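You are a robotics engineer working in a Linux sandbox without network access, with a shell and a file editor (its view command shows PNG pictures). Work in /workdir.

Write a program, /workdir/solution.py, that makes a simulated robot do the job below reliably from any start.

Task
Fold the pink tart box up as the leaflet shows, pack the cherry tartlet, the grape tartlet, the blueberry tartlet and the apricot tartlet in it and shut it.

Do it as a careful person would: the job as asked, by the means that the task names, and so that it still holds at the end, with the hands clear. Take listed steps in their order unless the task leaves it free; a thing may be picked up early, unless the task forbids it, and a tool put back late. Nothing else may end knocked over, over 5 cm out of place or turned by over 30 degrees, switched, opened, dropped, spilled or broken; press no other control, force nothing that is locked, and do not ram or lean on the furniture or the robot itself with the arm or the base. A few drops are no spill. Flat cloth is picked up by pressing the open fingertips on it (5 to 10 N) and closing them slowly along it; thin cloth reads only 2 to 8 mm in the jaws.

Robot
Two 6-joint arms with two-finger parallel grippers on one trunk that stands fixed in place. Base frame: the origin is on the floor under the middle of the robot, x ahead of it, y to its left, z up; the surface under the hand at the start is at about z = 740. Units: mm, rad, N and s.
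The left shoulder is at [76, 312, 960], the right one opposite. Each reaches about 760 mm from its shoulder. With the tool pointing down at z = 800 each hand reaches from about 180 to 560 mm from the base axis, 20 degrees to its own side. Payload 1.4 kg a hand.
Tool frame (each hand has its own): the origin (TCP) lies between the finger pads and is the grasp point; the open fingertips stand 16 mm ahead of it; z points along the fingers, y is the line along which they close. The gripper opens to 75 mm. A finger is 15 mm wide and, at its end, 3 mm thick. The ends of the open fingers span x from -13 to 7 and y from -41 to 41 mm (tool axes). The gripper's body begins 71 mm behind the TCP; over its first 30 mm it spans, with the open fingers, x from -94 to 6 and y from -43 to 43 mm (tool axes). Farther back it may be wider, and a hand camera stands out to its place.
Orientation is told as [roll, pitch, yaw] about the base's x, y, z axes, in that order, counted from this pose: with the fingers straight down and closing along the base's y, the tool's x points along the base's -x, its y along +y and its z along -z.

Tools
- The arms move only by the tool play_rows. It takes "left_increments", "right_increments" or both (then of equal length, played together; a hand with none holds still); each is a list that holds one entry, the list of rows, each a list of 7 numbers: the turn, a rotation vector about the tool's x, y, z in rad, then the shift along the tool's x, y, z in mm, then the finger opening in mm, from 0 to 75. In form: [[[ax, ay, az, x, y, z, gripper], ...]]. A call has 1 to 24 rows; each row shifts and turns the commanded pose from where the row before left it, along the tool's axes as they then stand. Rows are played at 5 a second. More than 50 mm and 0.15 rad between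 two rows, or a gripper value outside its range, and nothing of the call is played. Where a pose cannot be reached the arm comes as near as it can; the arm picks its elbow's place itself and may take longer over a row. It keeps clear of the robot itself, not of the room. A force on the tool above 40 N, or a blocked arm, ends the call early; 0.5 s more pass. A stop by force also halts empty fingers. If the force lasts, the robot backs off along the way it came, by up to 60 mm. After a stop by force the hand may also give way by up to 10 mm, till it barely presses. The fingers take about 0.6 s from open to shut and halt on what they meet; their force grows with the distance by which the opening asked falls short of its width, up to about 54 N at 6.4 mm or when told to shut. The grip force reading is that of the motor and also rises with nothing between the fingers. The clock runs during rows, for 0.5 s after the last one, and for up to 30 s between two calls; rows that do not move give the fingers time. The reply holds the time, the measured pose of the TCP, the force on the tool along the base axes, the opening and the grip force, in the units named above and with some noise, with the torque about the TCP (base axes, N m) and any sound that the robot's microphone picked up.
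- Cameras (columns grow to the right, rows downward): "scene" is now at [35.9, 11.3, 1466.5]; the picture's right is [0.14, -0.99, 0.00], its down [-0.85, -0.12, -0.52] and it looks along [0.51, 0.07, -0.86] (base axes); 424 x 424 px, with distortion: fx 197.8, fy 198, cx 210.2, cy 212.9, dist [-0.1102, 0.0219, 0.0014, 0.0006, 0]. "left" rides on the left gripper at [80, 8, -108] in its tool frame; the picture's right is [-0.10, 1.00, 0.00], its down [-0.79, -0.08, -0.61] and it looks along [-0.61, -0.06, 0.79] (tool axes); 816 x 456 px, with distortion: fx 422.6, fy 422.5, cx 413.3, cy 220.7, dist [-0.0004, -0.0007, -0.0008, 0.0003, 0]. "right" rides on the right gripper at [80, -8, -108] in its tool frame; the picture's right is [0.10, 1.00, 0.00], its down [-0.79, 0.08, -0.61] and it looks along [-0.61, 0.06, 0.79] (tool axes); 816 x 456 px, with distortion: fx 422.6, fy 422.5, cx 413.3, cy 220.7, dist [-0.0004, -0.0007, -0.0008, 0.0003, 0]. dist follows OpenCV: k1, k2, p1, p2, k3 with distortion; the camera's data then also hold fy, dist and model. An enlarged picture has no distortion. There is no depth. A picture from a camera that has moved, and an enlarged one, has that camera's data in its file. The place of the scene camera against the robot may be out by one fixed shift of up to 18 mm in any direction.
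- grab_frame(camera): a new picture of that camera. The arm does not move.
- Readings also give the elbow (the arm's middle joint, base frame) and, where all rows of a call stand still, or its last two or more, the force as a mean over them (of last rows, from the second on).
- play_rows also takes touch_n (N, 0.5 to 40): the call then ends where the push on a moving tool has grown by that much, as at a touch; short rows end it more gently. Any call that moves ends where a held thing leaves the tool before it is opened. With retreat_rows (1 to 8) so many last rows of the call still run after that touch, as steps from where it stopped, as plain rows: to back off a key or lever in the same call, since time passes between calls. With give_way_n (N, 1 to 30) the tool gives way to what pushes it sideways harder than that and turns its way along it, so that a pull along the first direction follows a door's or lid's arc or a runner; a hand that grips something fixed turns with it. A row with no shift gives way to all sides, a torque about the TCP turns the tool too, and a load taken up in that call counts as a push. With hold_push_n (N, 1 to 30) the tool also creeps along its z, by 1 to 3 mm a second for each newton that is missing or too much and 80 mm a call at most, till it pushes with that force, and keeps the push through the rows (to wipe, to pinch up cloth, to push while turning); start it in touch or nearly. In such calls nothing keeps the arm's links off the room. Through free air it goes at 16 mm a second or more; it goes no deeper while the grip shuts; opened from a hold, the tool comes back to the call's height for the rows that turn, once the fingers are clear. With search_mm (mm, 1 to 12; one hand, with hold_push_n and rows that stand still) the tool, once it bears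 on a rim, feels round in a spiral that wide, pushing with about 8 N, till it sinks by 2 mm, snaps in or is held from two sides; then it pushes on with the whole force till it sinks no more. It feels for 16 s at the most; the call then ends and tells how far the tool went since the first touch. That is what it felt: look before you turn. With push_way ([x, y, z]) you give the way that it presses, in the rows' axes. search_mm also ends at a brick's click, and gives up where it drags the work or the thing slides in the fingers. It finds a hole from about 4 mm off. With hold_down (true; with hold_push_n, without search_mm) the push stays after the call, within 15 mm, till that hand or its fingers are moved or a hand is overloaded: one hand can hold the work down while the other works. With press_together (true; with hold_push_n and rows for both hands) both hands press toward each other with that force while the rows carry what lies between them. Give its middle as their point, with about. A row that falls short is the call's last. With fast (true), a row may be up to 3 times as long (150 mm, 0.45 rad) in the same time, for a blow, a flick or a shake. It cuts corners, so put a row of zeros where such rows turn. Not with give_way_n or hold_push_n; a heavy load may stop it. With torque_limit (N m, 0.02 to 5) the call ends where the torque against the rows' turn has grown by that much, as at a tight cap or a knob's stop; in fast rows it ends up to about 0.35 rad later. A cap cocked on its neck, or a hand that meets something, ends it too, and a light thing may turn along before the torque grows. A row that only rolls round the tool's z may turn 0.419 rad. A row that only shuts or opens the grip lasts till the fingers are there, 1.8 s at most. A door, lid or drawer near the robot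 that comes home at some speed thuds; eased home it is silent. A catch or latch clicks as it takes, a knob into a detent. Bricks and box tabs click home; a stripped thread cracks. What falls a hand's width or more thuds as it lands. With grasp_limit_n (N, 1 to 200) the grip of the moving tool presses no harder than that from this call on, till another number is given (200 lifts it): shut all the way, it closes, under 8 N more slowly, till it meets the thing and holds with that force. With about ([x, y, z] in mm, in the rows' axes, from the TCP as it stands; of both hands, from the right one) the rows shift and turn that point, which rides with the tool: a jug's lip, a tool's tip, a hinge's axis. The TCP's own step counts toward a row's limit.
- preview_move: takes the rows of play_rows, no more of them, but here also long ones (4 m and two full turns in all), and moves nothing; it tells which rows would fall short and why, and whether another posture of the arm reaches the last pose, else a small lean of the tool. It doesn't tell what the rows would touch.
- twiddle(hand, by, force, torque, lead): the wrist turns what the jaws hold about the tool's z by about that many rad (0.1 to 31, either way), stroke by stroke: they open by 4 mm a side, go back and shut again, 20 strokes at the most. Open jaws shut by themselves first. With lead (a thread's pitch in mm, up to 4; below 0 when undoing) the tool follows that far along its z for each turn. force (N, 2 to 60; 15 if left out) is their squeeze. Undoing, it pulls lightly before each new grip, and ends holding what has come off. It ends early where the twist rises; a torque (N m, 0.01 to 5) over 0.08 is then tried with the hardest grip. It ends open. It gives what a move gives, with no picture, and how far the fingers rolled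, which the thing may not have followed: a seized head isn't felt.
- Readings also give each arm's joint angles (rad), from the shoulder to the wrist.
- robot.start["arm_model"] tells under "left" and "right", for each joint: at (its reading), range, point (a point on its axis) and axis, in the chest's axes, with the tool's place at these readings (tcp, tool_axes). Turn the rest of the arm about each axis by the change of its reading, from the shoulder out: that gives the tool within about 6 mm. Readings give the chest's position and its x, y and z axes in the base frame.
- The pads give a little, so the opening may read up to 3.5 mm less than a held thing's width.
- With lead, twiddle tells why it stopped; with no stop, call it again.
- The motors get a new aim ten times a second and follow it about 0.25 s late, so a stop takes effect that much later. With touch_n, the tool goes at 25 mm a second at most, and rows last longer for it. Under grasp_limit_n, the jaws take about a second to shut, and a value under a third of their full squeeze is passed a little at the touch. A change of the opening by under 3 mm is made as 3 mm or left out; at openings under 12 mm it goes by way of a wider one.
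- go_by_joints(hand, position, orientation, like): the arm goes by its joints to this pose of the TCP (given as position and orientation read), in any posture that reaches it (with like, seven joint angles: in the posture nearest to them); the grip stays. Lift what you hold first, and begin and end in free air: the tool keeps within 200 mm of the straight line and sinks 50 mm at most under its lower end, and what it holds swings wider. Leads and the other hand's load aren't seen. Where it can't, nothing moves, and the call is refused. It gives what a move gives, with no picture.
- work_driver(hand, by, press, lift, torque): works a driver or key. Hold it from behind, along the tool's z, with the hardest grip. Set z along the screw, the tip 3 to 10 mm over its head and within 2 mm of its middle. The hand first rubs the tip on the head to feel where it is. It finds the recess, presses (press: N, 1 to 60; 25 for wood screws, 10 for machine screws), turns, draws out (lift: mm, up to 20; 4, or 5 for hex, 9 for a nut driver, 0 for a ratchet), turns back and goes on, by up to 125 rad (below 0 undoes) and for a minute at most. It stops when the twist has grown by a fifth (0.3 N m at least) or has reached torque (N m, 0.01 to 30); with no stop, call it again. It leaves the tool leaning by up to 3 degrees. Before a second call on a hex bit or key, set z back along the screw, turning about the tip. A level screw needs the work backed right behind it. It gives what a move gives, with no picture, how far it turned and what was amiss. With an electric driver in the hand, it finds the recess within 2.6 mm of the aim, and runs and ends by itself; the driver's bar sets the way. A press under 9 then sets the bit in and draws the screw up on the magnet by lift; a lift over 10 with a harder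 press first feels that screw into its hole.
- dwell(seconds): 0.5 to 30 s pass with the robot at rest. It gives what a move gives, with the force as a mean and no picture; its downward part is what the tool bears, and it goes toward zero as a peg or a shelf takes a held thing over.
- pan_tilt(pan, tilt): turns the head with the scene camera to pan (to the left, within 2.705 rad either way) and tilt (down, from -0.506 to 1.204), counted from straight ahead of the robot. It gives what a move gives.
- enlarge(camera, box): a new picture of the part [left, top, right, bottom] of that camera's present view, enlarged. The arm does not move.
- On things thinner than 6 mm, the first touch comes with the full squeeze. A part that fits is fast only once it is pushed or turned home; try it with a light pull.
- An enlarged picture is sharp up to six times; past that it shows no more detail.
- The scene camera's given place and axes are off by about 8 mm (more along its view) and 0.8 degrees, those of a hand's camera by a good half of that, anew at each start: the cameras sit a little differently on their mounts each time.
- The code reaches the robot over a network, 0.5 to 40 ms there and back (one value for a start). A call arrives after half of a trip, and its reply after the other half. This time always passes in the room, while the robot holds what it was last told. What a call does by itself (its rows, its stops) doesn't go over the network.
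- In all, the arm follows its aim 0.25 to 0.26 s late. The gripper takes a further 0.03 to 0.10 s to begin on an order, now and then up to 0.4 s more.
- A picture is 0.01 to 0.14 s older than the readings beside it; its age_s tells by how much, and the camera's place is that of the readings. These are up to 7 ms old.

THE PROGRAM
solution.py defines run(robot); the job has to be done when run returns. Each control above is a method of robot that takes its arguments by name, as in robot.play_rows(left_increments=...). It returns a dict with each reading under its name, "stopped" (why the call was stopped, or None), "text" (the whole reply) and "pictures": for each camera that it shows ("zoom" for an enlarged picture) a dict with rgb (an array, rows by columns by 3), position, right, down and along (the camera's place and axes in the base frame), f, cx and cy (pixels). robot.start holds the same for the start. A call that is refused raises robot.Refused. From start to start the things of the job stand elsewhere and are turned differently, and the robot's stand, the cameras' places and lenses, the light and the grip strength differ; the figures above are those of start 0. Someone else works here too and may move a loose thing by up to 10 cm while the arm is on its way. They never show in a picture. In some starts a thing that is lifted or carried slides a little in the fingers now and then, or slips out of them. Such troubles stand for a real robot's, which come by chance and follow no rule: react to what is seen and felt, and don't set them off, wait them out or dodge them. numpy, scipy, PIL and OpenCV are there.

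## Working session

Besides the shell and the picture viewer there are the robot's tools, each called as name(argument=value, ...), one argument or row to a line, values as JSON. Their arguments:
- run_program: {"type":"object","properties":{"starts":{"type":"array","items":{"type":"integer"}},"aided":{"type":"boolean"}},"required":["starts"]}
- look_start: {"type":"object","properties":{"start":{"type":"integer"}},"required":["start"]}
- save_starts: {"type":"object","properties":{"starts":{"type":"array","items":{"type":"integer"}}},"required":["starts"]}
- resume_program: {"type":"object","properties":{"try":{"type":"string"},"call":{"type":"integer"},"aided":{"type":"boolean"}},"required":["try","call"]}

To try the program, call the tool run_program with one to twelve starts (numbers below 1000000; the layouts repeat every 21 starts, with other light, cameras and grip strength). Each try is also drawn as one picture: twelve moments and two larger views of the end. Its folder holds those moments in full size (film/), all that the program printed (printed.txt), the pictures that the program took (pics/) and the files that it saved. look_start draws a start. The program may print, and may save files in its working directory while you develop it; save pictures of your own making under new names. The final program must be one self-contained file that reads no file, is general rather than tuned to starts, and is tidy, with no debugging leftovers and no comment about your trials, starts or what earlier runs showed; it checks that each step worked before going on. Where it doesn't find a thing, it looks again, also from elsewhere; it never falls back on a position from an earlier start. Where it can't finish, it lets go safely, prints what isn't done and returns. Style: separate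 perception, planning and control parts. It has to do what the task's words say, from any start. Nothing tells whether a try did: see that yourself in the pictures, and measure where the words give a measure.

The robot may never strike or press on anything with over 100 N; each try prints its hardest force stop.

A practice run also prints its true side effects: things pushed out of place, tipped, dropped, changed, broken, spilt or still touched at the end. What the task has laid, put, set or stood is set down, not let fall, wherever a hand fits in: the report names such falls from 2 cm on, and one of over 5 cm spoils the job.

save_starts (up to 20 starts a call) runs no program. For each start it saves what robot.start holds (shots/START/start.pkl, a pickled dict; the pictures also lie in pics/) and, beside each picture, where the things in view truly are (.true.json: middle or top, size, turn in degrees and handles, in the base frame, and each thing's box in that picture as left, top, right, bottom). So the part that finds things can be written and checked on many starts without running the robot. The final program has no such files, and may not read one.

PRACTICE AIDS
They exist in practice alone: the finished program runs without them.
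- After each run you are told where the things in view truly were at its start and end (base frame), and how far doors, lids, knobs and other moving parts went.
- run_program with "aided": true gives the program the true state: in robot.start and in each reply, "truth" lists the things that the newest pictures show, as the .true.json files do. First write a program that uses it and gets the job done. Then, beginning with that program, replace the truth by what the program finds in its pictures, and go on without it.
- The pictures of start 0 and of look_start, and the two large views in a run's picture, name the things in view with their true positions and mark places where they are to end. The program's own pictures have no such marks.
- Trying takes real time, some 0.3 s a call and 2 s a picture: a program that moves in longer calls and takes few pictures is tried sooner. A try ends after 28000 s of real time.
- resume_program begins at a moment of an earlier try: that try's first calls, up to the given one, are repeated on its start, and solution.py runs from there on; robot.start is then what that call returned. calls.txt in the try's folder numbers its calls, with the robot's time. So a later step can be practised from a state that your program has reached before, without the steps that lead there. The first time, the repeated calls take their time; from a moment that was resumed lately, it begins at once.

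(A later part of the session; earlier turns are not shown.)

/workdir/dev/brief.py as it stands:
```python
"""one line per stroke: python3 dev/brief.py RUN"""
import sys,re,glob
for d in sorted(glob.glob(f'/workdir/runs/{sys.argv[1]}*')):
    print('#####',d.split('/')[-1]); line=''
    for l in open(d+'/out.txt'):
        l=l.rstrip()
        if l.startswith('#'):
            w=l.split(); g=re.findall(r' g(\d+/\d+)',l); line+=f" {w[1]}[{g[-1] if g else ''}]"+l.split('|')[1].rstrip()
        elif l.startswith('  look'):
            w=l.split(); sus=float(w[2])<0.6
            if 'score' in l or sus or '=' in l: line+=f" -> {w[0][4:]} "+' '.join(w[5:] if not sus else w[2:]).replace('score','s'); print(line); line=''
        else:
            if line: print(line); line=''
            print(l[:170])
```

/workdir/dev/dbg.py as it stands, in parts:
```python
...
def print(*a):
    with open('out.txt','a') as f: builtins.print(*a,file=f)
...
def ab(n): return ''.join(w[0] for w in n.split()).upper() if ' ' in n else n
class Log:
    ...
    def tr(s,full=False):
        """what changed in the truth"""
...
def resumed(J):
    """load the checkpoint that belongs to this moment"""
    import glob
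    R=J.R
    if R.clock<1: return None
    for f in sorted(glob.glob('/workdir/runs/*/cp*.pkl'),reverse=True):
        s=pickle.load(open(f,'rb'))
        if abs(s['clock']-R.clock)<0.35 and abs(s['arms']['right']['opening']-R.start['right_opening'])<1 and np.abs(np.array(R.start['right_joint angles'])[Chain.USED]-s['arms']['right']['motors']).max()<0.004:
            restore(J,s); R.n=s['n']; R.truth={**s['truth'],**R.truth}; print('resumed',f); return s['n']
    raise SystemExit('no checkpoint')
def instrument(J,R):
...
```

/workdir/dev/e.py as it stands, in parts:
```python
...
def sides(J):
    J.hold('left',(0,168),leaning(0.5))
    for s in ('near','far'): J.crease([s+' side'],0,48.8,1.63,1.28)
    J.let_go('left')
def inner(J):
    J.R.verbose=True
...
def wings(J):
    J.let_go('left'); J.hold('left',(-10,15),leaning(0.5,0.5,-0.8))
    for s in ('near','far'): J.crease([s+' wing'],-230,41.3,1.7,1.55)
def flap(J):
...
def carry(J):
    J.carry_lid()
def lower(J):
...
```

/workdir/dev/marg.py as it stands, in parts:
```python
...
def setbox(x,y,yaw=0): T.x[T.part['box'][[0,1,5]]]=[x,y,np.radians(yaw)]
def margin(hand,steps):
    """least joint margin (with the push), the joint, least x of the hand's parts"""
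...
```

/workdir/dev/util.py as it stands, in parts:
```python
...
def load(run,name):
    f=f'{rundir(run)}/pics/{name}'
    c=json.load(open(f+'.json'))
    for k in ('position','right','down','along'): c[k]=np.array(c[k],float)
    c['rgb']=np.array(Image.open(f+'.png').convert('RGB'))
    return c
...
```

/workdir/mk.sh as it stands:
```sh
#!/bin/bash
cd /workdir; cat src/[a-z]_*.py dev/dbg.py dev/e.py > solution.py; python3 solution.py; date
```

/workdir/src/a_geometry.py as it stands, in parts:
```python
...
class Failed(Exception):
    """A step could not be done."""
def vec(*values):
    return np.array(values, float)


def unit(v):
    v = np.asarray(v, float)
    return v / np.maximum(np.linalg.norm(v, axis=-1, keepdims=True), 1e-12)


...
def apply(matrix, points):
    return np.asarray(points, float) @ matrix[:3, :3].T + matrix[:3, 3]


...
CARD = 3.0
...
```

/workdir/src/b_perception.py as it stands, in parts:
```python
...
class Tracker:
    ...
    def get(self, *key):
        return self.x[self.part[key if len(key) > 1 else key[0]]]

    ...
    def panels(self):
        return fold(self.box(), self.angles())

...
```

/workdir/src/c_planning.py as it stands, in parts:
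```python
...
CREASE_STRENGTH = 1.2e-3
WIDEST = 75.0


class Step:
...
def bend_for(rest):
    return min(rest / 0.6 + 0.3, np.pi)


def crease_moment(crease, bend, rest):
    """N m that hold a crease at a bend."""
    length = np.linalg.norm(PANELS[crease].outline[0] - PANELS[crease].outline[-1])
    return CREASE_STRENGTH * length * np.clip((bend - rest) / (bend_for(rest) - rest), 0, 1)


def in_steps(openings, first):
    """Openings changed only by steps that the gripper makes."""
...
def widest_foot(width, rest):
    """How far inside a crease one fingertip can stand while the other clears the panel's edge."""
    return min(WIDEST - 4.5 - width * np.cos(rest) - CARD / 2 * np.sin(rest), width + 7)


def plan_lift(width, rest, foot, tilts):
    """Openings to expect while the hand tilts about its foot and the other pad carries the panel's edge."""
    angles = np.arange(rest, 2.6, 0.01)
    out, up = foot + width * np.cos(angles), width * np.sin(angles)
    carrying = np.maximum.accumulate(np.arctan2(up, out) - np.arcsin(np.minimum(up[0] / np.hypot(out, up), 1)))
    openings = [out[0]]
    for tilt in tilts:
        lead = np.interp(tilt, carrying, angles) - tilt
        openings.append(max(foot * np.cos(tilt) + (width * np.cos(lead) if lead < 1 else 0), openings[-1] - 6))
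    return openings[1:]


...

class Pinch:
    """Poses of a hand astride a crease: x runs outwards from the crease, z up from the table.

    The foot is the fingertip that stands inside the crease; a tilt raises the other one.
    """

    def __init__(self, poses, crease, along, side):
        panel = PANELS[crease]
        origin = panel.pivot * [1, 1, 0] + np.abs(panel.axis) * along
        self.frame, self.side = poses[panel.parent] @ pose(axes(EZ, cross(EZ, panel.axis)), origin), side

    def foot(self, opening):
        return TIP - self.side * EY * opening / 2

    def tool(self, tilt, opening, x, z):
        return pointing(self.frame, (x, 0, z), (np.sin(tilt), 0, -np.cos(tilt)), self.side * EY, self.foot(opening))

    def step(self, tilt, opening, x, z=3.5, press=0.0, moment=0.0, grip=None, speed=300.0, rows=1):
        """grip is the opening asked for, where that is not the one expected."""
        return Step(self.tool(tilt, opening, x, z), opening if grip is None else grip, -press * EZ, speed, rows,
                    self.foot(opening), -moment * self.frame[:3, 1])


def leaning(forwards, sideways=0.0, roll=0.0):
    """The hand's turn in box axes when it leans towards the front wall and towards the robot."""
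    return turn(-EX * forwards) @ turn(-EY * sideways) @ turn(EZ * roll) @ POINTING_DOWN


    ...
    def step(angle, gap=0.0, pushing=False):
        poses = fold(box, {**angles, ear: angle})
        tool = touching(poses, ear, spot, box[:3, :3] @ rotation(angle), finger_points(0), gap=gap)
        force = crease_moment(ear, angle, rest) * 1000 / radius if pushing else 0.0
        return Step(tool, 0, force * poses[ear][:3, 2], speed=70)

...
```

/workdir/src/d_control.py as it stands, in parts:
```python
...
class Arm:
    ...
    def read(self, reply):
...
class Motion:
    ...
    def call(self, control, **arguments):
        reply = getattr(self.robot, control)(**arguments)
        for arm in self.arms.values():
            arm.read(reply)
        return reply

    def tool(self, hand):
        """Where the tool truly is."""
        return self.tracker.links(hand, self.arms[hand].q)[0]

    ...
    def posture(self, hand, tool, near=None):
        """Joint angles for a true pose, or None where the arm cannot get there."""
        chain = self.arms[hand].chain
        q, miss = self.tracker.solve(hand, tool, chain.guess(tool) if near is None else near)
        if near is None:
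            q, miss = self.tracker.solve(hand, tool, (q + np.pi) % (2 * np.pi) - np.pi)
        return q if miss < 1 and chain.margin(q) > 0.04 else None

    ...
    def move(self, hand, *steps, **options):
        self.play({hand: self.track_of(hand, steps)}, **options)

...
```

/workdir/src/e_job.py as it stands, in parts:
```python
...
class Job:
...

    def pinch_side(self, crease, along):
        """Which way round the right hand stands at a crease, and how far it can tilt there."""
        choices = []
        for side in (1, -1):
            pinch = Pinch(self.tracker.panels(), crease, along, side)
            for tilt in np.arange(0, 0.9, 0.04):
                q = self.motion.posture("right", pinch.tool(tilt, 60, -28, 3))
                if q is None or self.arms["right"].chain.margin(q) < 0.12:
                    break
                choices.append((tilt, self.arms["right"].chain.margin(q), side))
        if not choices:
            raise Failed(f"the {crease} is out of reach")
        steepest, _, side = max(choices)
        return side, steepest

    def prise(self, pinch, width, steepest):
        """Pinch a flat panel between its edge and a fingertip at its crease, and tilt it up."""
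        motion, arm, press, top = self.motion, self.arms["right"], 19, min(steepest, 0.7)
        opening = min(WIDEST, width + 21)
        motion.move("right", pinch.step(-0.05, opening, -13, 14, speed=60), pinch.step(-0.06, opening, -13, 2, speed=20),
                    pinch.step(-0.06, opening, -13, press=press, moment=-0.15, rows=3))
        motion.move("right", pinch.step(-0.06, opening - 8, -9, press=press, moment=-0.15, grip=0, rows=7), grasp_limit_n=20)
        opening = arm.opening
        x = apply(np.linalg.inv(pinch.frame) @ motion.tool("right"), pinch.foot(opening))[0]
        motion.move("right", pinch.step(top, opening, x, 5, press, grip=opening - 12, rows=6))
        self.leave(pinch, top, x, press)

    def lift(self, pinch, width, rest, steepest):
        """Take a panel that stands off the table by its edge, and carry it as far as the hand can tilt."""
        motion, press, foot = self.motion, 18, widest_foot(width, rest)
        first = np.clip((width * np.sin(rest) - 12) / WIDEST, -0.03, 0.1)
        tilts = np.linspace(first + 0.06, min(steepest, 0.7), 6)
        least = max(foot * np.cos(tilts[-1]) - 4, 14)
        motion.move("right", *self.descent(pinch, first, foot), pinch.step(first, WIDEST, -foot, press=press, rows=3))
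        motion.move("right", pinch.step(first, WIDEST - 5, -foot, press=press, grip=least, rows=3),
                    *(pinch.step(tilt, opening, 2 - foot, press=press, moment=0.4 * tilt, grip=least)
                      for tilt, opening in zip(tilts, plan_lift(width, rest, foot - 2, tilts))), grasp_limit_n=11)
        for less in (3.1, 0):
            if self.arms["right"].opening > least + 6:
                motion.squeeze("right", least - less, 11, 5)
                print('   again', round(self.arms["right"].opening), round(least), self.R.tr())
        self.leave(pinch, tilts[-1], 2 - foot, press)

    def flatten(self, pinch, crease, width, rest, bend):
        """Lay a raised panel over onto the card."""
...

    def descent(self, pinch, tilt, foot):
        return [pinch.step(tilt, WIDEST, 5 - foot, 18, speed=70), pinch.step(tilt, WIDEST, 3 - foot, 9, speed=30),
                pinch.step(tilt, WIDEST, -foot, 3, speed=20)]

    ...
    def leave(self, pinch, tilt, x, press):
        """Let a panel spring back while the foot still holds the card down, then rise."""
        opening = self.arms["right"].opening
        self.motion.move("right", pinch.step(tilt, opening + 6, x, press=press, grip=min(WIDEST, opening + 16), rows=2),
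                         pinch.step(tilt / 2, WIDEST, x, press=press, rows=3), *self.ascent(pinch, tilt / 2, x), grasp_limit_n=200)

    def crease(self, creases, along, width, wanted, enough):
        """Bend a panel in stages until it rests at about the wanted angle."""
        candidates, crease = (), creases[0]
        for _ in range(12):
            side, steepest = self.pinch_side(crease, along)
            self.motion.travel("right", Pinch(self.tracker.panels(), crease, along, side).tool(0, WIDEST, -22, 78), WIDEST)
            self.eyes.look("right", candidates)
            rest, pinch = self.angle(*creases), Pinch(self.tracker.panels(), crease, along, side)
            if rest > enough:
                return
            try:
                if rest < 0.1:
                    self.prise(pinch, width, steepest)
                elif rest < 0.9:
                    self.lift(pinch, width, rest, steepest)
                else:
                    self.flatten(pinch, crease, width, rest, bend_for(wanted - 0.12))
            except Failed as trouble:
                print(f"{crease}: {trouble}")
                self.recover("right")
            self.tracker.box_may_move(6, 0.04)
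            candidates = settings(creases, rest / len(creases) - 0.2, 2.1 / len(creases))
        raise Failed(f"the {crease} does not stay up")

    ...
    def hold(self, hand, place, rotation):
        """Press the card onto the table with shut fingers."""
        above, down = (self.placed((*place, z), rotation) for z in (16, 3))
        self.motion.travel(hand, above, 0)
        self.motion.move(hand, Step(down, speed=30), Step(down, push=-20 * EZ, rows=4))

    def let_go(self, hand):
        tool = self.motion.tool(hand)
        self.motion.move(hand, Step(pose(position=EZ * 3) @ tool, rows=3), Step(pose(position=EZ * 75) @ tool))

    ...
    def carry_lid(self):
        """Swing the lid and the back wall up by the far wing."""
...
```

resume_program(
  try="052_start12",
  call=331,
  aided=true,
)

```text
start 12: the program crashed; ended at 527 s after 0 calls; force stops 0; side effects: tart box is still touched; picture: runs/056_start12/film.png
truly, at the start (base frame, mm): pink tart box middle [510.0, -142.0, 742.0], turned 180.0 degrees; cherry tartlet middle [628.0, 162.0, 762.0], turned 96.0 degrees; pink tart box inside top [510.0, -143.0, 743.0], turned 180.0 degrees; grape tartlet middle [619.0, 248.0, 762.0], turned 119.0 degrees; blueberry tartlet middle [528.0, 151.0, 762.0], turned 142.0 degrees; apricot tartlet middle [519.0, 237.0, 762.0], turned 165.0 degrees; pink tart box right side middle [404.0, -141.0, 742.0], turned to -0.0 degrees (shut 90.0, open 0.0); pink tart box right front ear middle [404.0, -29.0, 741.0], turned to 0.0 degrees (shut 90.0, open 0.0); pink tart box right back ear middle [404.0, -252.0, 742.0], turned to -0.0 degrees (shut 90.0, open 0.0); pink tart box front wall middle [510.0, -30.0, 741.0], turned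 to 0.0 degrees (shut 90.0, open 0.0); pink tart box wall top middle [510.0, -2.0, 741.0], turned to -0.0 degrees (shut 90.0, open 0.0); pink tart box inner wall middle [510.0, 25.0, 741.0], turned to -0.0 degrees (shut 90.0, open 0.0); pink tart box back wall middle [510.0, -253.0, 742.0], turned to -0.0 degrees (shut 90.0, open 0.0); pink tart box right lid wing middle [414.0, -362.0, 741.0], turned to 0.0 degrees (shut 90.0, open 0.0); pink tart box left side middle [616.0, -142.0, 742.0], turned to -0.0 degrees (shut 90.0, open 0.0); pink tart box left front ear middle [616.0, -29.0, 741.0], turned to 0.0 degrees (shut 90.0, open 0.0)
truly, at the end (base frame, mm): pink tart box middle [399.0, -195.0, 741.0], turned -177.0 degrees; cherry tartlet middle [628.0, 162.0, 762.0], turned 96.0 degrees; pink tart box inside top [399.0, -197.0, 743.0], turned -177.0 degrees; grape tartlet middle [619.0, 248.0, 762.0], turned 119.0 degrees; blueberry tartlet middle [528.0, 151.0, 762.0], turned 142.0 degrees; apricot tartlet middle [519.0, 237.0, 762.0], turned 165.0 degrees; pink tart box inner wall middle [396.0, -116.0, 766.0], turned to 87.6 degrees (shut 90.0, open 0.0); pink tart box front wall middle [395.0, -109.0, 766.0], turned to 89.4 degrees (shut 90.0, open 0.0); pink tart box wall top middle [396.0, -112.0, 790.0], turned to 91.6 degrees (shut 90.0, open 0.0); pink tart box right side middle [318.0, -199.0, 766.0], turned to 90.0 degrees (shut 90.0, open 0.0); pink tart box left front ear middle [448.0, -110.0, 766.0], turned to 89.6 degrees (shut 90.0, open 0.0); pink tart box left side middle [481.0, -192.0, 766.0], turned to 90.4 degrees (shut 90.0, open 0.0); pink tart box left back ear middle [457.0, -276.0, 766.0], turned to 89.6 degrees (shut 90.0, open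 0.0); pink tart box right back ear middle [349.0, -283.0, 766.0], turned to 85.7 degrees (shut 90.0, open 0.0); pink tart box back wall middle [404.0, -307.0, 741.0], turned to 0.0 degrees (shut 90.0, open 0.0); pink tart box left lid wing middle [505.0, -411.0, 742.0], turned to 0.0 degrees (shut 90.0, open 0.0)
truly, parts that move: pink tart box right side turns from 90 (shut) to 0 (open) degrees: -0 at the start, -0 to 90 on the way, 90 at the end; pink tart box right front ear turns from 90 (shut) to 0 (open) degrees: 0 at the start, 0 to 0 on the way, 0 at the end; pink tart box right back ear turns from 90 (shut) to 0 (open) degrees: -0 at the start, -17.1 to 151.1 on the way, 85.7 at the end; pink tart box front wall turns from 90 (shut) to 0 (open) degrees: 0 at the start, 0 to 89.4 on the way, 89.4 at the end; pink tart box wall top turns from 90 (shut) to 0 (open) degrees: -0 at the start, -0 to 91.6 on the way, 91.6 at the end; pink tart box inner wall turns from 90 (shut) to 0 (open) degrees: -0 at the start, -0 to 87.6 on the way, 87.6 at the end; pink tart box back wall turns from 90 (shut) to 0 (open) degrees: -0 at the start, -0 to -0 on the way, 0 at the end; pink tart box right lid wing turns from 90 (shut) to 0 (open) degrees: 0 at the start, 0 to 0 on the way, 0 at the end
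no checkpoint
```

```bash
cd /workdir && python3 dev/brief.py 056 | cut -c1-200 | awk '/carry/{f=1} !f' | head -50; grep -A70 "CP.*carry" runs/056_start12/out.txt | cut -c1-150
```

```text
##### 056_start12
END 0 527.4 (399,-195,1)y3 NS=90 FS=90 FFE=90 NBE=86 FBE=90 front=89 rim=92 inner=88
```

```bash
cd /workdir && python3 - <<'EOF'
import pickle,glob
for f in sorted(glob.glob('runs/052*/cp*.pkl')):
    s=pickle.load(open(f,'rb')); print(f,s['clock'],s['arms']['right']['opening'],s['arms']['right']['motors'],s['job'].get('stage'))
EOF
sed -n 325,335p runs/052_start12/calls.txt | cut -c1-150; cat runs/056_start12/printed.txt | head
```

```text
runs/052_start12/cp331.pkl 527.3 0.0 [-0.17309483  0.90444087  1.1597049   0.95877222  1.12316549 -0.2650804 ] 8
runs/052_start12/cp360.pkl 585.1 74.9 [-0.48068278  0.80269633  1.28729384  1.05568306  1.55882678 -0.64157493] 9
runs/052_start12/cp446.pkl 758.0 74.6 [-0.44280624  0.67396149  1.51997993  0.97082318  1.58046609  1.17546053] 10
325 517.9 s play_rows
326 518.7 s play_rows
327 519.5 s play_rows
328 523.0 s dwell
329 525.1 s play_rows
330 527.3 s play_rows
331 527.4 s grab_frame
332 529.9 s play_rows
333 529.9 s grab_frame
334 533.0 s play_rows
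335 535.1 s play_rows
no checkpoint
```

```bash
cd /workdir && sed -i "s/\['motors'\]).max()<0.004/['motors']).max()<0.012/; s/R.start\['right_opening'\])<1 /R.start['right_opening'])<2 /" dev/dbg.py && sed -i "s/raise SystemExit('no checkpoint')/raise SystemExit('no checkpoint '+str((R.clock,R.start['right_opening'],R.start['right_joint angles'])))/" dev/dbg.py && ./mk.sh
```

```text
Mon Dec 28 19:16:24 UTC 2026
```

resume_program(
  try="052_start12",
  call=331,
  aided=true,
)

```text
start 12: the program ran to its end; ended at 601 s after 35 calls; force stops 0; side effects: tart box is still touched; picture: runs/057_start12/film.png
truly, at the start (base frame, mm): pink tart box middle [510.0, -142.0, 742.0], turned 180.0 degrees; cherry tartlet middle [628.0, 162.0, 762.0], turned 96.0 degrees; pink tart box inside top [510.0, -143.0, 743.0], turned 180.0 degrees; grape tartlet middle [619.0, 248.0, 762.0], turned 119.0 degrees; blueberry tartlet middle [528.0, 151.0, 762.0], turned 142.0 degrees; apricot tartlet middle [519.0, 237.0, 762.0], turned 165.0 degrees; pink tart box right side middle [404.0, -141.0, 742.0], turned to -0.0 degrees (shut 90.0, open 0.0); pink tart box right front ear middle [404.0, -29.0, 741.0], turned to 0.0 degrees (shut 90.0, open 0.0); pink tart box right back ear middle [404.0, -252.0, 742.0], turned to -0.0 degrees (shut 90.0, open 0.0); pink tart box front wall middle [510.0, -30.0, 741.0], turned to 0.0 degrees (shut 90.0, open 0.0); pink tart box wall top middle [510.0, -2.0, 741.0], turned to -0.0 degrees (shut 90.0, open 0.0); pink tart box inner wall middle [510.0, 25.0, 741.0], turned to -0.0 degrees (shut 90.0, open 0.0); pink tart box back wall middle [510.0, -253.0, 742.0], turned to -0.0 degrees (shut 90.0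, open 0.0); pink tart box right lid wing middle [414.0, -362.0, 741.0], turned to 0.0 degrees (shut 90.0, open 0.0); pink tart box left side middle [616.0, -142.0, 742.0], turned to -0.0 degrees (shut 90.0, open 0.0); pink tart box left front ear middle [616.0, -29.0, 741.0], turned to 0.0 degrees (shut 90.0, open 0.0)
truly, at the end (base frame, mm): pink tart box middle [410.0, -193.0, 741.0], turned -166.0 degrees; cherry tartlet middle [628.0, 162.0, 762.0], turned 96.0 degrees; pink tart box inside top [410.0, -195.0, 743.0], turned -166.0 degrees; grape tartlet middle [619.0, 248.0, 762.0], turned 119.0 degrees; blueberry tartlet middle [528.0, 151.0, 762.0], turned 142.0 degrees; apricot tartlet middle [519.0, 237.0, 762.0], turned 165.0 degrees; pink tart box inner wall middle [391.0, -116.0, 766.0], turned to 87.6 degrees (shut 90.0, open 0.0); pink tart box front wall middle [389.0, -109.0, 766.0], turned to 89.4 degrees (shut 90.0, open 0.0); pink tart box right side middle [330.0, -212.0, 766.0], turned to 90.0 degrees (shut 90.0, open 0.0); pink tart box wall top middle [390.0, -112.0, 790.0], turned to 91.6 degrees (shut 90.0, open 0.0); pink tart box lid middle [460.0, -404.0, 742.0], turned to -0.1 degrees (shut 90.0, open 0.0); pink tart box right lid wing middle [378.0, -428.0, 758.0], turned to 61.8 degrees (shut 90.0, open 0.0); pink tart box lid flap middle [484.0, -503.0, 742.0], turned to 0.1 degrees (shut 90.0, open 0.0); pink tart box left side middle [489.0, -174.0, 766.0], turned to 90.4 degrees (shut 90.0, open 0.0); pink tart box right back ear middle [377.0, -289.0, 766.0], turned to 85.5 degrees (shut 90.0, open 0.0); pink tart box left back ear middle [482.0, -262.0, 766.0], turned to 89.4 degrees (shut 90.0, open 0.0)
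truly, parts that move: pink tart box right side turns from 90 (shut) to 0 (open) degrees: -0 at the start, -0 to 90 on the way, 90 at the end; pink tart box right front ear turns from 90 (shut) to 0 (open) degrees: 0 at the start, 0 to 0 on the way, 0 at the end; pink tart box right back ear turns from 90 (shut) to 0 (open) degrees: -0 at the start, -0 to 85.7 on the way, 85.5 at the end; pink tart box front wall turns from 90 (shut) to 0 (open) degrees: 0 at the start, 0 to 89.4 on the way, 89.4 at the end; pink tart box wall top turns from 90 (shut) to 0 (open) degrees: -0 at the start, -0 to 91.6 on the way, 91.6 at the end; pink tart box inner wall turns from 90 (shut) to 0 (open) degrees: -0 at the start, -0 to 87.6 on the way, 87.6 at the end; pink tart box back wall turns from 90 (shut) to 0 (open) degrees: -0 at the start, -0 to 0.1 on the way, 0.1 at the end; pink tart box right lid wing turns from 90 (shut) to 0 (open) degrees: 0 at the start, 0 to 117.9 on the way, 61.8 at the end
```

```bash
cd /workdir && python3 dev/brief.py 057 | cut -c1-200 | awk '/carry/{f=1} !f' | head -50; grep -A70 "CP.*carry" runs/057_start12/out.txt | cut -c1-150
```

```text
##### 057_start12
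resumed /workdir/runs/052_start12/cp331.pkl
 let_go[0/42] (399,-195,2)y3 NS=90 FS=90 FFE=90 NBE=86 FBE=90 front=89 rim=92 inner=88 prise[46/5] NW=50 leave[75/0] (399,-196,1)y3 NW=21 -> #342 NW=21/21 s
 lift[55/5] (399,-196,2)y3 NW=75
   again 37 21 (402,-194,2)y6 NW=48
   again 37 21
 leave[75/0] (402,-194,1)y6 NW=30 -> #349 NW=29/30 s
near wing: the right arm cannot reach [ 375. -435.  768.]
 -> #354 NW=29/30 s
 lift[41/5] (404,-193,2)y7 NW=58
   again 36 24 (405,-193,2)y8 NW=53
   again 36 24
 leave[75/0] (405,-193,1)y8 NW=36 -> #361 NW=36/36 s
 lift[50/5] (405,-193,2)y8 NW=87
   again 23 26 (405,-193,1)y8 NW=118
near wing: the right arm cannot reach [ 393. -434.  764.]
 get_clear[43/0] (410,-193,1)y14 NW=62
FAILED the right arm cannot reach [ 442. -461.  843.] ['exp:1739', 'wings:1725', 'crease:1387', 'travel:1131', 'track_of:1096']
END 366 601.4 (410,-193,1)y14 NS=90 FS=90 NBE=86 FBE=89 front=89 rim=92 inner=88 NW=62
```

```bash
cd /workdir && cat > tmp/t.py <<'EOF'
exec(open('/workdir/dev/marg.py').read())
ch=M.arms['right'].chain
def steep(crease,along):
    out=[]
    for side in (1,-1):
        p=Pinch(T.panels(),crease,along,side); best=-1
        for tilt in np.arange(0,0.9,0.04):
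            q=M.posture('right',p.tool(tilt,55,-32,3))
            if q is None or ch.margin(q)<0.12: break
            best=tilt
        q=M.posture('right',p.tool(0,75,-22,78))
        out.append(f"{best:.2f}/{ch.margin(q) if q is not None else -1:.2f}")
    return ' '.join(out)
for b in [(398,-190,0),(398,-190,8),(398,-190,-8),(420,-190,0),(440,-190,0),(420,-160,0),(420,-220,0)]:
    setbox(*b); print(b,*[f"{ab(c)}: {steep(c,a)} |" for c,a in (('near side',0),('far side',0),('near wing',-235),('far wing',-235),('flap',-25),('rim',-16))])
print(ch.low,ch.high)
EOF
python3 tmp/t.py
```

```text
(398, -190, 0) NS: 0.68/0.81 0.72/0.23 | FS: 0.88/0.35 0.88/0.45 | NW: 0.68/0.18 0.64/0.80 | FW: 0.88/0.45 0.88/0.31 | flap: -1.00/-1.00 0.88/0.60 | rim: 0.88/0.49 -1.00/-1.00 |
(398, -190, 8) NS: 0.68/0.82 0.68/0.43 | FS: 0.88/0.46 0.88/0.46 | NW: -1.00/-1.00 0.60/0.75 | FW: 0.88/0.31 0.88/0.21 | flap: -1.00/-1.00 0.88/0.50 | rim: 0.88/0.54 -1.00/-1.00 |
(398, -190, -8) NS: 0.68/0.80 -1.00/-1.00 | FS: 0.88/0.23 0.88/0.45 | NW: 0.76/0.35 0.72/0.75 | FW: 0.88/0.55 0.88/0.41 | flap: -1.00/-1.00 0.88/0.68 | rim: 0.88/0.44 -1.00/-1.00 |
(420, -190, 0) NS: 0.60/0.79 0.64/0.25 | FS: 0.88/0.35 0.88/0.37 | NW: 0.64/0.20 0.60/0.78 | FW: 0.88/0.36 0.88/0.32 | flap: -1.00/-1.00 0.88/0.54 | rim: 0.88/0.42 -1.00/-1.00 |
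(440, -190, 0) NS: 0.56/0.77 0.60/0.27 | FS: 0.88/0.36 0.88/0.27 | NW: 0.60/0.22 0.56/0.75 | FW: 0.88/0.26 0.88/0.32 | flap: -1.00/-1.00 0.88/0.49 | rim: 0.88/0.35 -1.00/-1.00 |
(420, -160, 0) NS: 0.60/0.77 0.64/0.15 | FS: 0.88/0.29 0.88/0.32 | NW: 0.64/0.31 0.60/0.80 | FW: 0.88/0.41 0.88/0.38 | flap: -1.00/-1.00 0.88/0.58 | rim: 0.88/0.35 -1.00/-1.00 |
(420, -220, 0) NS: 0.64/0.81 0.68/0.36 | FS: 0.88/0.42 0.88/0.41 | NW: 0.64/0.10 0.56/0.75 | FW: 0.88/0.31 0.88/0.25 | flap: -1.00/-1.00 0.88/0.50 | rim: 0.88/0.48 -1.00/-1.00 |
[-2.58 -1.54  0.03 -1.54  0.03 -2.06] [3.02 2.06 3.05 1.54 3.11 2.06]
```

```bash
cd /workdir && cp -r src bak/src_057 && python3 - <<'EOF'
p='src/c_planning.py'; s=open(p).read()
i=s.index('def plan_lift'); j=s.index('class Pinch')
s=s[:i]+'''def plan_fold(width, rest, foot, bend, steepest):
    """Rows of (tilt, opening, angle of the panel, lever) that fold a raised panel towards the foot, up to a bend.

    At first the panel's edge sticks to the pad and the hand tilts with it.  Once it stands steeply enough to the pad,
    it slides up it until the two lie flush; from there on the fingertip presses its face.
    """
    hinge, tilt, rows = vec(foot, -CARD / 2), LEVEL, []
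    height, freed = width * np.sin(rest) - 0.5, None
    for angle in np.arange(rest, bend, 0.01):
        along, normal = vec(np.cos(angle), np.sin(angle)), vec(np.sin(angle), -np.cos(angle))
        edge = point = hinge + width * along + CARD / 2 * normal
        if freed is None and angle - tilt > (SLIDING + 0.1 if tilt < steepest else SLIDING):
            freed = angle, tilt
            peak = max(tilt, np.arcsin(min(0.6 * width / foot, 0.58)))
        if freed is None:
            if tilt >= steepest:
                break
            tilt, lever = np.arctan2(edge[1], edge[0]) - np.arcsin((height - 2 * (angle - rest)) / np.linalg.norm(edge)), width
        elif angle < np.pi / 2 + peak:
            tilt, lever = np.interp(angle, [freed[0], np.pi / 2 + peak], [freed[1], peak]), width
        else:
            lever = foot * np.sin(peak)
            point = hinge + lever * along + CARD / 2 * normal
            tilt = np.arctan2(point[1], point[0])
            if (edge - CARD * normal) @ unit(point) < 1:
                break
        rows.append((tilt, point @ [np.cos(tilt), np.sin(tilt)], angle, lever))
    chosen = rows[:1]
    for row in rows:
        if chosen[-1][1] - row[1] > 3.1 and row[2] - chosen[-1][2] > 0.1 or row[2] - chosen[-1][2] > 0.3 or row is rows[-1]:
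            chosen.append(row)
    return chosen


'''+s[j:]
s=s.replace("WIDEST = 75.0\n","WIDEST = 75.0\nLEVEL, SLIDING = -0.03, 0.92\n")
open(p,'w').write(s)

p='src/e_job.py'; s=open(p).read()
i=s.index('    def pinch_side'); j=s.index('    def prise')
s=s[:i]+'''    def pinch_side(self, crease, along):
        """Which way round the right hand stands at a crease, and how far it can tilt there."""
        def room(tool):
            q = self.motion.posture("right", tool)
            return -1 if q is None else self.arms["right"].chain.margin(q)

        pinches = [Pinch(self.tracker.panels(), crease, along, side) for side in (1, -1)]
        pinch = max(pinches, key=lambda pinch: min(room(pinch.tool(0, WIDEST, -22, 78)), room(pinch.tool(0.45, 55, -32, 3))))
        tilts = [tilt for tilt in np.arange(0.4, 0.85, 0.02) if room(pinch.tool(tilt, 45, -32, 3)) > 0.13]
        if not tilts:
            raise Failed(f"the {crease} is out of reach")
        return pinch.side, tilts[-1]

'''+s[j:]
i=s.index('    def lift('); j=s.index('    def descent')
s=s[:i]+'''    def fold_over(self, pinch, crease, width, rest, bend, steepest):
        """Take a panel that stands off the table by its edge, and fold it as far towards a bend as the hand can."""
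        motion, arm, press = self.motion, self.arms["right"], 18
        foot = widest_foot(width, rest)
        x, opening = -foot, WIDEST
        motion.move("right", *self.descent(pinch, LEVEL, foot), pinch.step(LEVEL, WIDEST, x, press=press, rows=3))
        if rest < 0.6:
            motion.move("right", pinch.step(LEVEL, WIDEST - 5, x, press=press, grip=WIDEST - 12, rows=5), grasp_limit_n=12)
            opening = arm.opening
            x = apply(np.linalg.inv(pinch.frame) @ motion.tool("right"), pinch.foot(opening))[0]
            print('   touch', round(opening, 1), round(foot, 1), round(x, 1), round(opening - width * np.cos(rest), 1), self.R.tr())
            foot = opening - width * np.cos(rest) - 0.5
        rows = plan_fold(width, rest, foot, bend, steepest)
        motion.move("right", *(pinch.step(tilt, gap, x, press=press, grip=grip,
                                          moment=crease_moment(crease, angle, rest) * (1 + foot * np.cos(angle) / lever))
                               for (tilt, gap, angle, lever), grip in zip(rows[1:], in_steps([row[1] for row in rows[1:]], opening))),
                    grasp_limit_n=200)
        print('   plan', round(np.degrees(rows[-1][2])), round(rows[-1][1]), round(rows[-1][0], 2), 'got', round(arm.opening))
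        motion.call("dwell", seconds=4)
        back = [pinch.step(tilt, gap + 6, x, press=press) for tilt, gap, angle, _ in rows[-2::-2] if angle > 1.9]
        if back:
            motion.move("right", *back)
        self.leave(pinch, rows[-1][0] if not back else 0.5, x, press)

'''+s[j:]
s=s.replace('''                elif rest < 0.9:
                    self.lift(pinch, width, rest, steepest)
                else:
                    self.flatten(pinch, crease, width, rest, bend_for(wanted - 0.12))
''','''                else:
                    self.fold_over(pinch, crease, width, rest, bend_for(wanted - 0.12), steepest)
''')
open(p,'w').write(s)
p='dev/e.py'; s=open(p).read()
s=s.replace("J.let_go('left'); J.hold('left',(-10,15),leaning(0.5,0.5,-0.8))\n","J.let_go('left')\n").replace("    J.carry_lid()","    J.hold('left',(-10,15),leaning(0.5,0.5,-0.8)); J.carry_lid()")
open(p,'w').write(s)
EOF
./mk.sh; cat > tmp/t.py <<'EOF'
exec(open('/workdir/dev/marg.py').read())
for w,r,T_ in ((41.3,17,0.62),(41.3,21,0.84),(41.3,42,0.62),(41.3,80,0.62),(48.8,16,0.66),(48.8,38,0.66),(48.8,75,0.66)):
    f=widest_foot(w,np.radians(r)); rows=plan_fold(w,np.radians(r),f,2.9,T_)
    print(w,r,round(f),' '.join(f'{np.degrees(a):.0f}:{np.degrees(t):.0f}/{o:.0f}' for t,o,a,l in rows),round(rows[-1][3]))
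setbox(398,-190,0)
print([J.pinch_side(c,a) for c,a in (('near side',0),('far side',0),('near wing',-235),('far wing',-235),('flap',-25),('rim',-16))])
EOF
python3 tmp/t.py
```

```text
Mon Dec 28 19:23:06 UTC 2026
41.3 17 31 17:-2/70 34:8/68 49:17/65 60:23/61 70:29/58 78:34/55 81:36/54 41
41.3 21 31 21:-2/70 38:8/67 51:15/64 62:22/61 71:27/58 80:32/54 87:36/51 95:40/48 102:44/45 108:44/41 113:44/38 119:44/34 125:44/30 130:44/26 137:41/22 145:40/19 154:37/16 157:35/15 22
41.3 42 39 42:-2/70 53:3/67 62:7/63 70:10/60 78:14/57 85:17/54 92:20/50 98:23/47 104:26/44 111:29/41 116:31/37 122:34/34 129:33/31 137:33/28 146:31/24 155:26/21 165:19/18 23
41.3 80 48 80:-2/56 95:10/53 105:18/49 113:24/46 120:30/43 127:29/40 134:28/36 142:27/33 151:23/30 161:18/27 166:14/25 25
48.8 16 23 16:-2/70 33:10/68 49:21/65 62:30/62 73:38/58 49
48.8 38 31 38:-2/70 50:5/66 60:11/63 68:15/60 76:19/57 82:22/54 88:23/50 94:25/47 99:27/43 105:29/40 111:31/36 116:33/32 123:35/28 130:33/25 140:32/21 149:29/19 18
48.8 75 56 75:-2/68 86:6/65 95:13/62 103:18/59 109:22/56 115:27/52 120:31/49 127:30/46 133:30/43 139:28/39 146:26/36 153:23/33 162:17/30 166:14/29 29
[(1, np.float64(0.6800000000000003)), (-1, np.float64(0.8400000000000004)), (-1, np.float64(0.6400000000000002)), (1, np.float64(0.8400000000000004)), (-1, np.float64(0.8400000000000004)), (1, np.float64(0.8400000000000004))]
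```

resume_program(
  try="052_start12",
  call=331,
  aided=true,
)

```text
start 12: the program ran to its end; ended at 900 s after 206 calls; force stops 0; side effects: none; picture: runs/058_start12/film.png
truly, at the start (base frame, mm): pink tart box middle [510.0, -142.0, 742.0], turned 180.0 degrees; cherry tartlet middle [628.0, 162.0, 762.0], turned 96.0 degrees; pink tart box inside top [510.0, -143.0, 743.0], turned 180.0 degrees; grape tartlet middle [619.0, 248.0, 762.0], turned 119.0 degrees; blueberry tartlet middle [528.0, 151.0, 762.0], turned 142.0 degrees; apricot tartlet middle [519.0, 237.0, 762.0], turned 165.0 degrees; pink tart box right side middle [404.0, -141.0, 742.0], turned to -0.0 degrees (shut 90.0, open 0.0); pink tart box right front ear middle [404.0, -29.0, 741.0], turned to 0.0 degrees (shut 90.0, open 0.0); pink tart box right back ear middle [404.0, -252.0, 742.0], turned to -0.0 degrees (shut 90.0, open 0.0); pink tart box front wall middle [510.0, -30.0, 741.0], turned to 0.0 degrees (shut 90.0, open 0.0); pink tart box wall top middle [510.0, -2.0, 741.0], turned to -0.0 degrees (shut 90.0, open 0.0); pink tart box inner wall middle [510.0, 25.0, 741.0], turned to -0.0 degrees (shut 90.0, open 0.0); pink tart box back wall middle [510.0, -253.0, 742.0], turned to -0.0 degrees (shut 90.0, open 0.0); pink tart box right lid wing middle [414.0, -362.0, 741.0], turned to 0.0 degrees (shut 90.0, open 0.0); pink tart box left side middle [616.0, -142.0, 742.0], turned to -0.0 degrees (shut 90.0, open 0.0); pink tart box left front ear middle [616.0, -29.0, 741.0], turned to 0.0 degrees (shut 90.0, open 0.0)
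truly, at the end (base frame, mm): pink tart box middle [378.0, -126.0, 742.0], turned 168.0 degrees; cherry tartlet middle [628.0, 162.0, 762.0], turned 96.0 degrees; pink tart box inside top [378.0, -127.0, 743.0], turned 168.0 degrees; grape tartlet middle [619.0, 248.0, 762.0], turned 119.0 degrees; blueberry tartlet middle [528.0, 151.0, 762.0], turned 142.0 degrees; apricot tartlet middle [519.0, 237.0, 762.0], turned 165.0 degrees; pink tart box lid middle [358.0, -224.0, 860.0], turned to 50.0 degrees (shut 90.0, open 0.0); pink tart box lid flap middle [365.0, -189.0, 947.0], turned to 57.8 degrees (shut 90.0, open 0.0); pink tart box wall top middle [395.0, -44.0, 790.0], turned to 91.5 degrees (shut 90.0, open 0.0); pink tart box left lid wing middle [437.0, -221.0, 859.0], turned to 89.9 degrees (shut 90.0, open 0.0); pink tart box right lid wing middle [288.0, -190.0, 859.0], turned to 96.1 degrees (shut 90.0, open 0.0); pink tart box front wall middle [396.0, -41.0, 766.0], turned to 89.4 degrees (shut 90.0, open 0.0); pink tart box inner wall middle [394.0, -48.0, 766.0], turned to 87.6 degrees (shut 90.0, open 0.0); pink tart box back wall middle [357.0, -226.0, 761.0], turned to 51.7 degrees (shut 90.0, open 0.0); pink tart box left back ear middle [414.0, -218.0, 766.0], turned to 89.3 degrees (shut 90.0, open 0.0); pink tart box right back ear middle [308.0, -198.0, 766.0], turned to 87.1 degrees (shut 90.0, open 0.0)
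truly, parts that move: pink tart box right side turns from 90 (shut) to 0 (open) degrees: -0 at the start, -0 to 90 on the way, 89.9 at the end; pink tart box right front ear turns from 90 (shut) to 0 (open) degrees: 0 at the start, 0 to 0 on the way, 0 at the end; pink tart box right back ear turns from 90 (shut) to 0 (open) degrees: -0 at the start, -0 to 90.1 on the way, 87.1 at the end; pink tart box front wall turns from 90 (shut) to 0 (open) degrees: 0 at the start, 0 to 89.4 on the way, 89.4 at the end; pink tart box wall top turns from 90 (shut) to 0 (open) degrees: -0 at the start, -0 to 91.6 on the way, 91.5 at the end; pink tart box inner wall turns from 90 (shut) to 0 (open) degrees: -0 at the start, -0 to 87.6 on the way, 87.6 at the end; pink tart box back wall turns from 90 (shut) to 0 (open) degrees: -0 at the start, -0.1 to 90.5 on the way, 51.7 at the end; pink tart box right lid wing turns from 90 (shut) to 0 (open) degrees: 0 at the start, 0 to 165.1 on the way, 96.1 at the end
```

```bash
cd /workdir && python3 dev/brief.py 058 | cut -c1-200 | awk '/carry/{f=1} !f' | head -50; grep -A70 "CP.*carry" runs/058_start12/out.txt | cut -c1-150
```

```text
##### 058_start12
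resumed /workdir/runs/052_start12/cp331.pkl
 let_go[0/42] (399,-195,2)y3 NS=90 FS=90 FFE=90 NBE=86 FBE=90 front=89 rim=92 inner=88 prise[41/0] (398,-195,2)y3 NW=20 leave[75/0] NW=18 -> #340 NW=18/18 s
 fold_over[70/14] (398,-196,2)y3 NW=19
   touch 70.0 30.8 -30.3 30.8
 fold_over[54/0] (399,-196,2)y4 NW=65
   plan 83 53 0.62 got 54
 leave[75/0] (399,-195,2)y4 NW=35 -> #347 NW=34/35 s
 fold_over[18/0] (399,-196,2)y3 NW=149
   plan 159 18 0.4 got 18
 fold_over[39/0] NW=104 leave[75/0] (399,-195,2)y4 NW=86 -> #354 NW=86/86 s
 fold_over[25/0] (396,-196,2)y3 NW=165
   plan 168 25 0.21 got 25
 fold_over[51/0] NW=106 leave[75/0] NW=97 -> #361 NW=97/97 s
 prise[35/0] (399,-197,2)y3 FW=10 -> #369 FW=10/10 s
 fold_over[64/8] (399,-196,2)y3 FW=11
   touch 64.0 29.6 -25.6 23.3
 fold_over[48/0] (397,-196,2)y3 FW=14
   plan 83 49 0.84 got 48
 -> #376 FW=14/14 s
 fold_over[64/9] FW=15
   touch 64.4 30.1 -25.3 24.3
 fold_over[45/0] (395,-195,2)y1 FW=21
   plan 89 47 0.85 got 45
 -> #383 FW=21/21 s
 fold_over[65/7] (395,-194,2)y1 FW=23
   touch 65.0 31.4 -27.4 26.4
 fold_over[13/0] (381,-189,21)y-5t14 FW=14
   plan 154 12 0.73 got 13
 leave[75/0] (378,-188,2)y-5 FW=22 -> #391 FW=21/22 s
 fold_over[64/7] (378,-189,2)y-5 FW=24
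   touch 64.4 31.4 -27.1 25.9
 fold_over[43/0] (376,-187,2)y-6 FW=66
   plan 100 42 0.84 got 43
 leave[75/0] (375,-186,2)y-7 FW=35 -> #398 FW=34/35 s
 fold_over[64/5] FW=38
   touch 64.0 35.6 -32.8 29.9
 fold_over[18/0] (373,-186,2)y-8 FW=114
   plan 151 17 0.49 got 18
 fold_over[36/0] FW=91 leave[75/0] (372,-185,2)y-8 FW=65 -> #406 FW=64/65 s
 fold_over[25/0] (372,-185,2)y-9 FW=157
   plan 168 25 0.21 got 25
 fold_over[52/0] (371,-185,2)y-9 FW=92 leave[75/0] FW=91 -> #413 FW=91/91 s
== CP 413 t=705 wings | (371,-185,2)y-9 NS=90 FS=90 NBE=85 FBE=89 front=89 rim=92 inner=88 FW=91
 prise[38/5] (370,-187,2)y-9 flap=43 leave[75/0] (370,-185,2)y-9 flap=17 -> #421 flap=17/17 s
   touch 70.0 30.4 -29.4 30.3
 fold_over[36/12] (375,-165,2)y-9 flap=58
   plan 116 36 0.84 got 36
 fold_over[43/0] flap=30 leave[75/0] (376,-164,2)y-9 flap=27 -> #429 flap=27/27 s
   touch 69.6 32.8 -32.3 32.6
== CP 463 t=790 carry | (378,-160,1)y-8 NS=90 FS=90 FFE=90 NBE=86 FBE=90 front=89 rim=92 inner=88 back=34 flap=58 FW=90 
#464 let_go l[-6 15 80] e[2 -3 1] F[1 -1 -2] g0/42 | 
#466 hold l[1 101 -2] e[1 4 -5] F[-0 0 18] g0/41 | 
#469 lower_lid r[0 -251 110] e[0 3 4] F[2 -4 -1] g0/42 | (379,-156,1)y-8 back=36 
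#470 lower_lid r[1 -235 131] e[1 -0 1] F[2 -3 -1] g0/43 | back=42 
#471 lower_lid r[-0 -212 152] e[-0 1 1] F[2 -3 -0] g0/43 | (380,-153,1)y-8 lid=1 
#472 lower_lid r[0 -187 170] e[0 -0 1] F[3 -4 1] g0/42 | (380,-153,2)y-8 back=56 lid=2 
#473 lower_lid r[1 -162 181] e[1 -0 -0] F[1 -3 1] g0/42 | back=64 lid=3 
#474 lower_lid r[0 -134 189] e[0 0 -1] F[2 -3 0] g0/42 | back=71 lid=4 
#475 lower_lid r[1 -116 192] e[1 0 1] F[3 -3 1] g0/42 | back=76 
#476 lower_lid r[-1 -98 189] e[-1 -0 -1] F[3 -4 0] g0/42 | (380,-153,2)y-9 back=81 lid=6 
#477 lower_lid r[0 -80 187] e[0 -0 -1] F[3 -2 -1] g0/42 | (380,-153,5)y-8t2 back=84 
#478 lower_lid r[-1 -62 183] e[-1 0 -0] F[4 -3 1] g0/42 | (380,-151,21)y-9t13 back=79 
#479 lower_lid r[-1 -47 173] e[-1 -1 -4] F[0 -2 2] g0/43 | (376,-145,40)y-12t26 NBE=88 back=73 lid=4 
#480 lower_lid r[-0 -36 173] e[-0 -0 2] F[4 -2 1] g0/42 | (377,-145,38)y-11t25 back=80 
#481 lower_lid r[0 -26 162] e[0 0 -1] F[0 -2 2] g0/42 | (376,-146,36)y-11t23 NBE=90 back=89 
#482 lower_lid r[1 -19 157] e[1 -0 1] F[-1 -2 4] g0/42 | (377,-146,35)y-11t23 back=90 lid=12 
#483 lower_lid r[2 -11 148] e[2 -1 1] F[-1 -3 4] g0/42 | (377,-146,34)y-11t22 lid=26 
#484 lower_lid r[2 -5 138] e[2 -1 0] F[-1 -3 4] g0/43 | (377,-147,34)y-11t22 lid=39 
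#485 lower_lid r[2 -0 128] e[2 -1 -1] F[-0 -4 4] g0/42 | (377,-146,34)y-11t22 lid=53 
#486 lower_lid r[0 3 119] e[0 -2 -1] F[-0 -2 4] g0/42 | (376,-148,29)y-11t19 lid=60 flap=53 
#487 lower_lid r[-4 7 107] e[-4 -1 -3] F[1 -2 2] g0/42 | (374,-151,17)y-12t10 lid=63 
#488 lower_lid r[-3 11 99] e[-3 0 -2] F[-0 -2 2] g0/43 | (374,-152,6)y-12t3 lid=64 
#489 lower_lid r[-1 14 93] e[-1 3 1] F[0 -2 4] g0/43 | (375,-152,1)y-12 lid=67 
#490 lower_lid l[2 153 128] e[2 3 -2] F[6 -3 -1] g0/42 | lid=68 
  look#491 l 0.69 72 err(5,-4,-0) 
== CP 491 t=826 lower | (375,-152,1)y-12 NS=90 FS=90 NBE=90 front=89 rim=92 inner=88 back=90 lid=68 flap=53 NW=97 FW=90 
#492 tuck_flap l[1 93 116] e[1 -2 1] F[-6 3 0] g0/42 | 
#493 tuck_flap l[2 87 107] e[2 -0 1] F[-0 0 2] g0/42 | 
#494 tuck_flap l[-0 87 106] e[-0 0 0] F[-6 3 1] g0/42 | 
#495 tuck_flap l[-1 84 103] e[-1 -1 -0] F[-6 3 2] g0/42 | 
#496 tuck_flap r[-6 -104 35] e[-6 1 -1] F[0 -1 1] g0/42 | flap=55 
#497 tuck_flap r[-3 -94 36] e[-3 1 0] F[1 -2 -2] g0/42 | (375,-153,1)y-12 
#498 tuck_flap r[3 -97 34] e[3 -2 -2] F[-1 0 0] g0/42 | (375,-153,2)y-12 
#499 tuck_flap r[0 -96 33] e[0 -1 -3] F[0 -1 2] g0/42 | (375,-153,1)y-12 
#500 tuck_flap r[1 -95 37] e[1 -0 1] F[-1 2 2] g0/42 | 
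#501 tuck_flap r[-1 -91 37] e[-1 -2 1] F[0 -2 1] g0/43 | (375,-152,1)y-12 flap=58 
#502 tuck_flap r[0 -89 35] e[0 -0 -1] F[-2 -1 0] g0/43 | (375,-151,1)y-12 flap=60 
#503 follow_both l[1 83 98] e[1 -0 -0] F[0 1 2] g0/42 r[0 -89 35] e[0 0 -1] F[0 0 -3] g0/43 | lid=68 flap=67 
#504 follow_both l[-0 82 93] e[-0 1 -1] F[1 2 2] g0/42 r[-0 -88 37] e[-0 1 1] F[-1 0 -2] g0/43 | (375,-150,1)y-12 lid=70 flap=74 
#505 follow_both l[-1 78 89] e[-1 -0 -1] F[-6 6 2] g0/42 r[-0 -89 37] e[-0 -0 1] F[1 -5 -4] g0/42 | back=89 lid=71 flap=85 
#506 follow_both l[1 76 87] e[1 -0 -0] F[-6 9 4] g0/42 r[0 -90 36] e[0 -1 0] F[-2 -6 0] g0/42 | (376,-149,2)y-13 back=86 lid=80 flap=70 
#507 follow_both l[1 76 83] e[1 3 -1] F[3 7 4] g0/42 r[0 -89 36] e[0 -0 0] F[-4 -5 2] g0/42 | (377,-150,1)y-13 
#508 follow_both l[-0 77 80] e[-0 4 -4] F[5 7 4] g0/42 r[0 -89 36] e[0 -0 0] F[-2 -6 2] g0/42 | (376,-149,1)y-12 lid=83 flap=68 
#509 follow_both l[-1 75 82] e[-1 2 -2] F[-4 10 1] g0/42 r[0 -90 36] e[0 -1 0] F[-3 -6 4] g0/43 | (376,-150,3)y-12t1 
#510 follow_both l[-0 73 87] e[-0 0 3] F[-1 9 2] g0/42 r[0 -90 36] e[0 -1 -0] F[-3 -7 4] g0/42 | (376,-150,4)y-12t2 
#511 follow_both l[2 72 86] e[2 2 4] F[4 11 6] g0/42 r[1 -91 36] e[1 -2 -0] F[-5 -8 2] g0/42 | (377,-151,5)y-13t2 
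#512 follow_both l[3 73 81] e[3 4 -1] F[1 13 6] g0/43 r[2 -91 35] e[2 -2 -1] F[-6 -8 4] g0/42 | (378,-152,2)y-13 
#513 follow_both l[3 73 79] e[3 4 -3] F[3 13 3] g0/43 r[2 -90 35] e[2 -1 -1] F[-2 -12 2] g0/42 | flap=67 
#514 follow_both l[2 71 85] e[2 1 3] F[-1 14 4] g0/42 r[2 -91 35] e[2 -2 -1] F[-2 -13 -1] g0/42 | (378,-152,5)y-13t2 
#515 follow_both l[-1 72 80] e[-1 1 5] F[4 12 5] g0/42 r[2 -91 35] e[2 -2 -1] F[-6 -9 4] g0/42 | (376,-152,3)y-12t1 
#516 follow_both l[-2 73 76] e[-2 1 1] F[2 14 7] g0/43 r[2 -91 35] e[2 -2 -1] F[-3 -14 5] g0/42 | (376,-153,1)y-12 lid=84 flap=65 
#517 follow_both l[-1 73 74] e[-1 2 -1] F[4 13 6] g0/42 r[2 -91 35] e[2 -2 -1] F[-2 -14 6] g0/42 | flap=63 
#518 follow_both l[-1 73 75] e[-1 2 -1] F[4 15 4] g0/42 r[2 -91 35] e[2 -2 -1] F[-3 -14 4] g0/42 | 
#519 tuck_flap l[1 99 62] e[1 3 1] F[1 0 2] g0/42 r[-1 -88 35] e[-1 1 -1] F[-1 1 0] g0/43 | (375,-148,2)y-12 lid=81 flap=58 
#520 tuck_flap l[5 108 108] e[5 -2 3] F[1 -0 -2] g0/43 | (378,-128,2)y-12 NBE=88 back=57 lid=50 
  look#521 l 0.54 66 err(4,-3,-0) 
== CP 521 t=852 tuck | (378,-128,2)y-12 FS=90 FFE=90 NBE=88 FBE=89 front=89 rim=92 inner=88 back=57 lid=50 NW=96 FW=90 
#522 press_lid l[-2 54 102] e[-2 -4 2] F[-6 4 -0] g0/42 | (378,-127,2)y-12 
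#523 press_lid l[-1 54 91] e[-1 -4 1] F[-0 0 2] g0/42 | 
#524 press_lid l[1 60 81] e[1 2 0] F[-0 -0 2] g0/42 | 
#525 press_lid l[0 58 71] e[0 0 -1] F[-3 3 1] g0/42 | 
#526 press_lid l[1 58 63] e[1 -0 0] F[-0 -0 1] g0/42 | 
#527 press_lid l[-3 55 53] e[-3 -3 0] F[1 -1 2] g0/42 | 
#528 press_lid l[-2 67 37] e[-2 9 -16] F[-6 2 2] g0/42 | back=56 
#530 press_lid l[5 122 142] e[5 4 -1] F[1 -1 -2] g0/42 | (378,-126,2)y-12 
#531 press_lid r[6 -153 149] e[3 0 3] F[0 1 -3] g0/42 | back=52 
  look#533 r 0.47 28 err(5,-4,-0) 
(378,-126,2)y-12 FS=90 NBE=87 FBE=89 front=89 rim=92 inner=88 back=52 lid=50 flap=58 NW=96 FW=90 
  look#535 r 0.47 28 err(5,-4,-0) 
(378,-126,2)y-12 FS=90 NBE=87 FBE=89 front=89 rim=92 inner=88 back=52 lid=50 flap=58 NW=96 FW=90 
```

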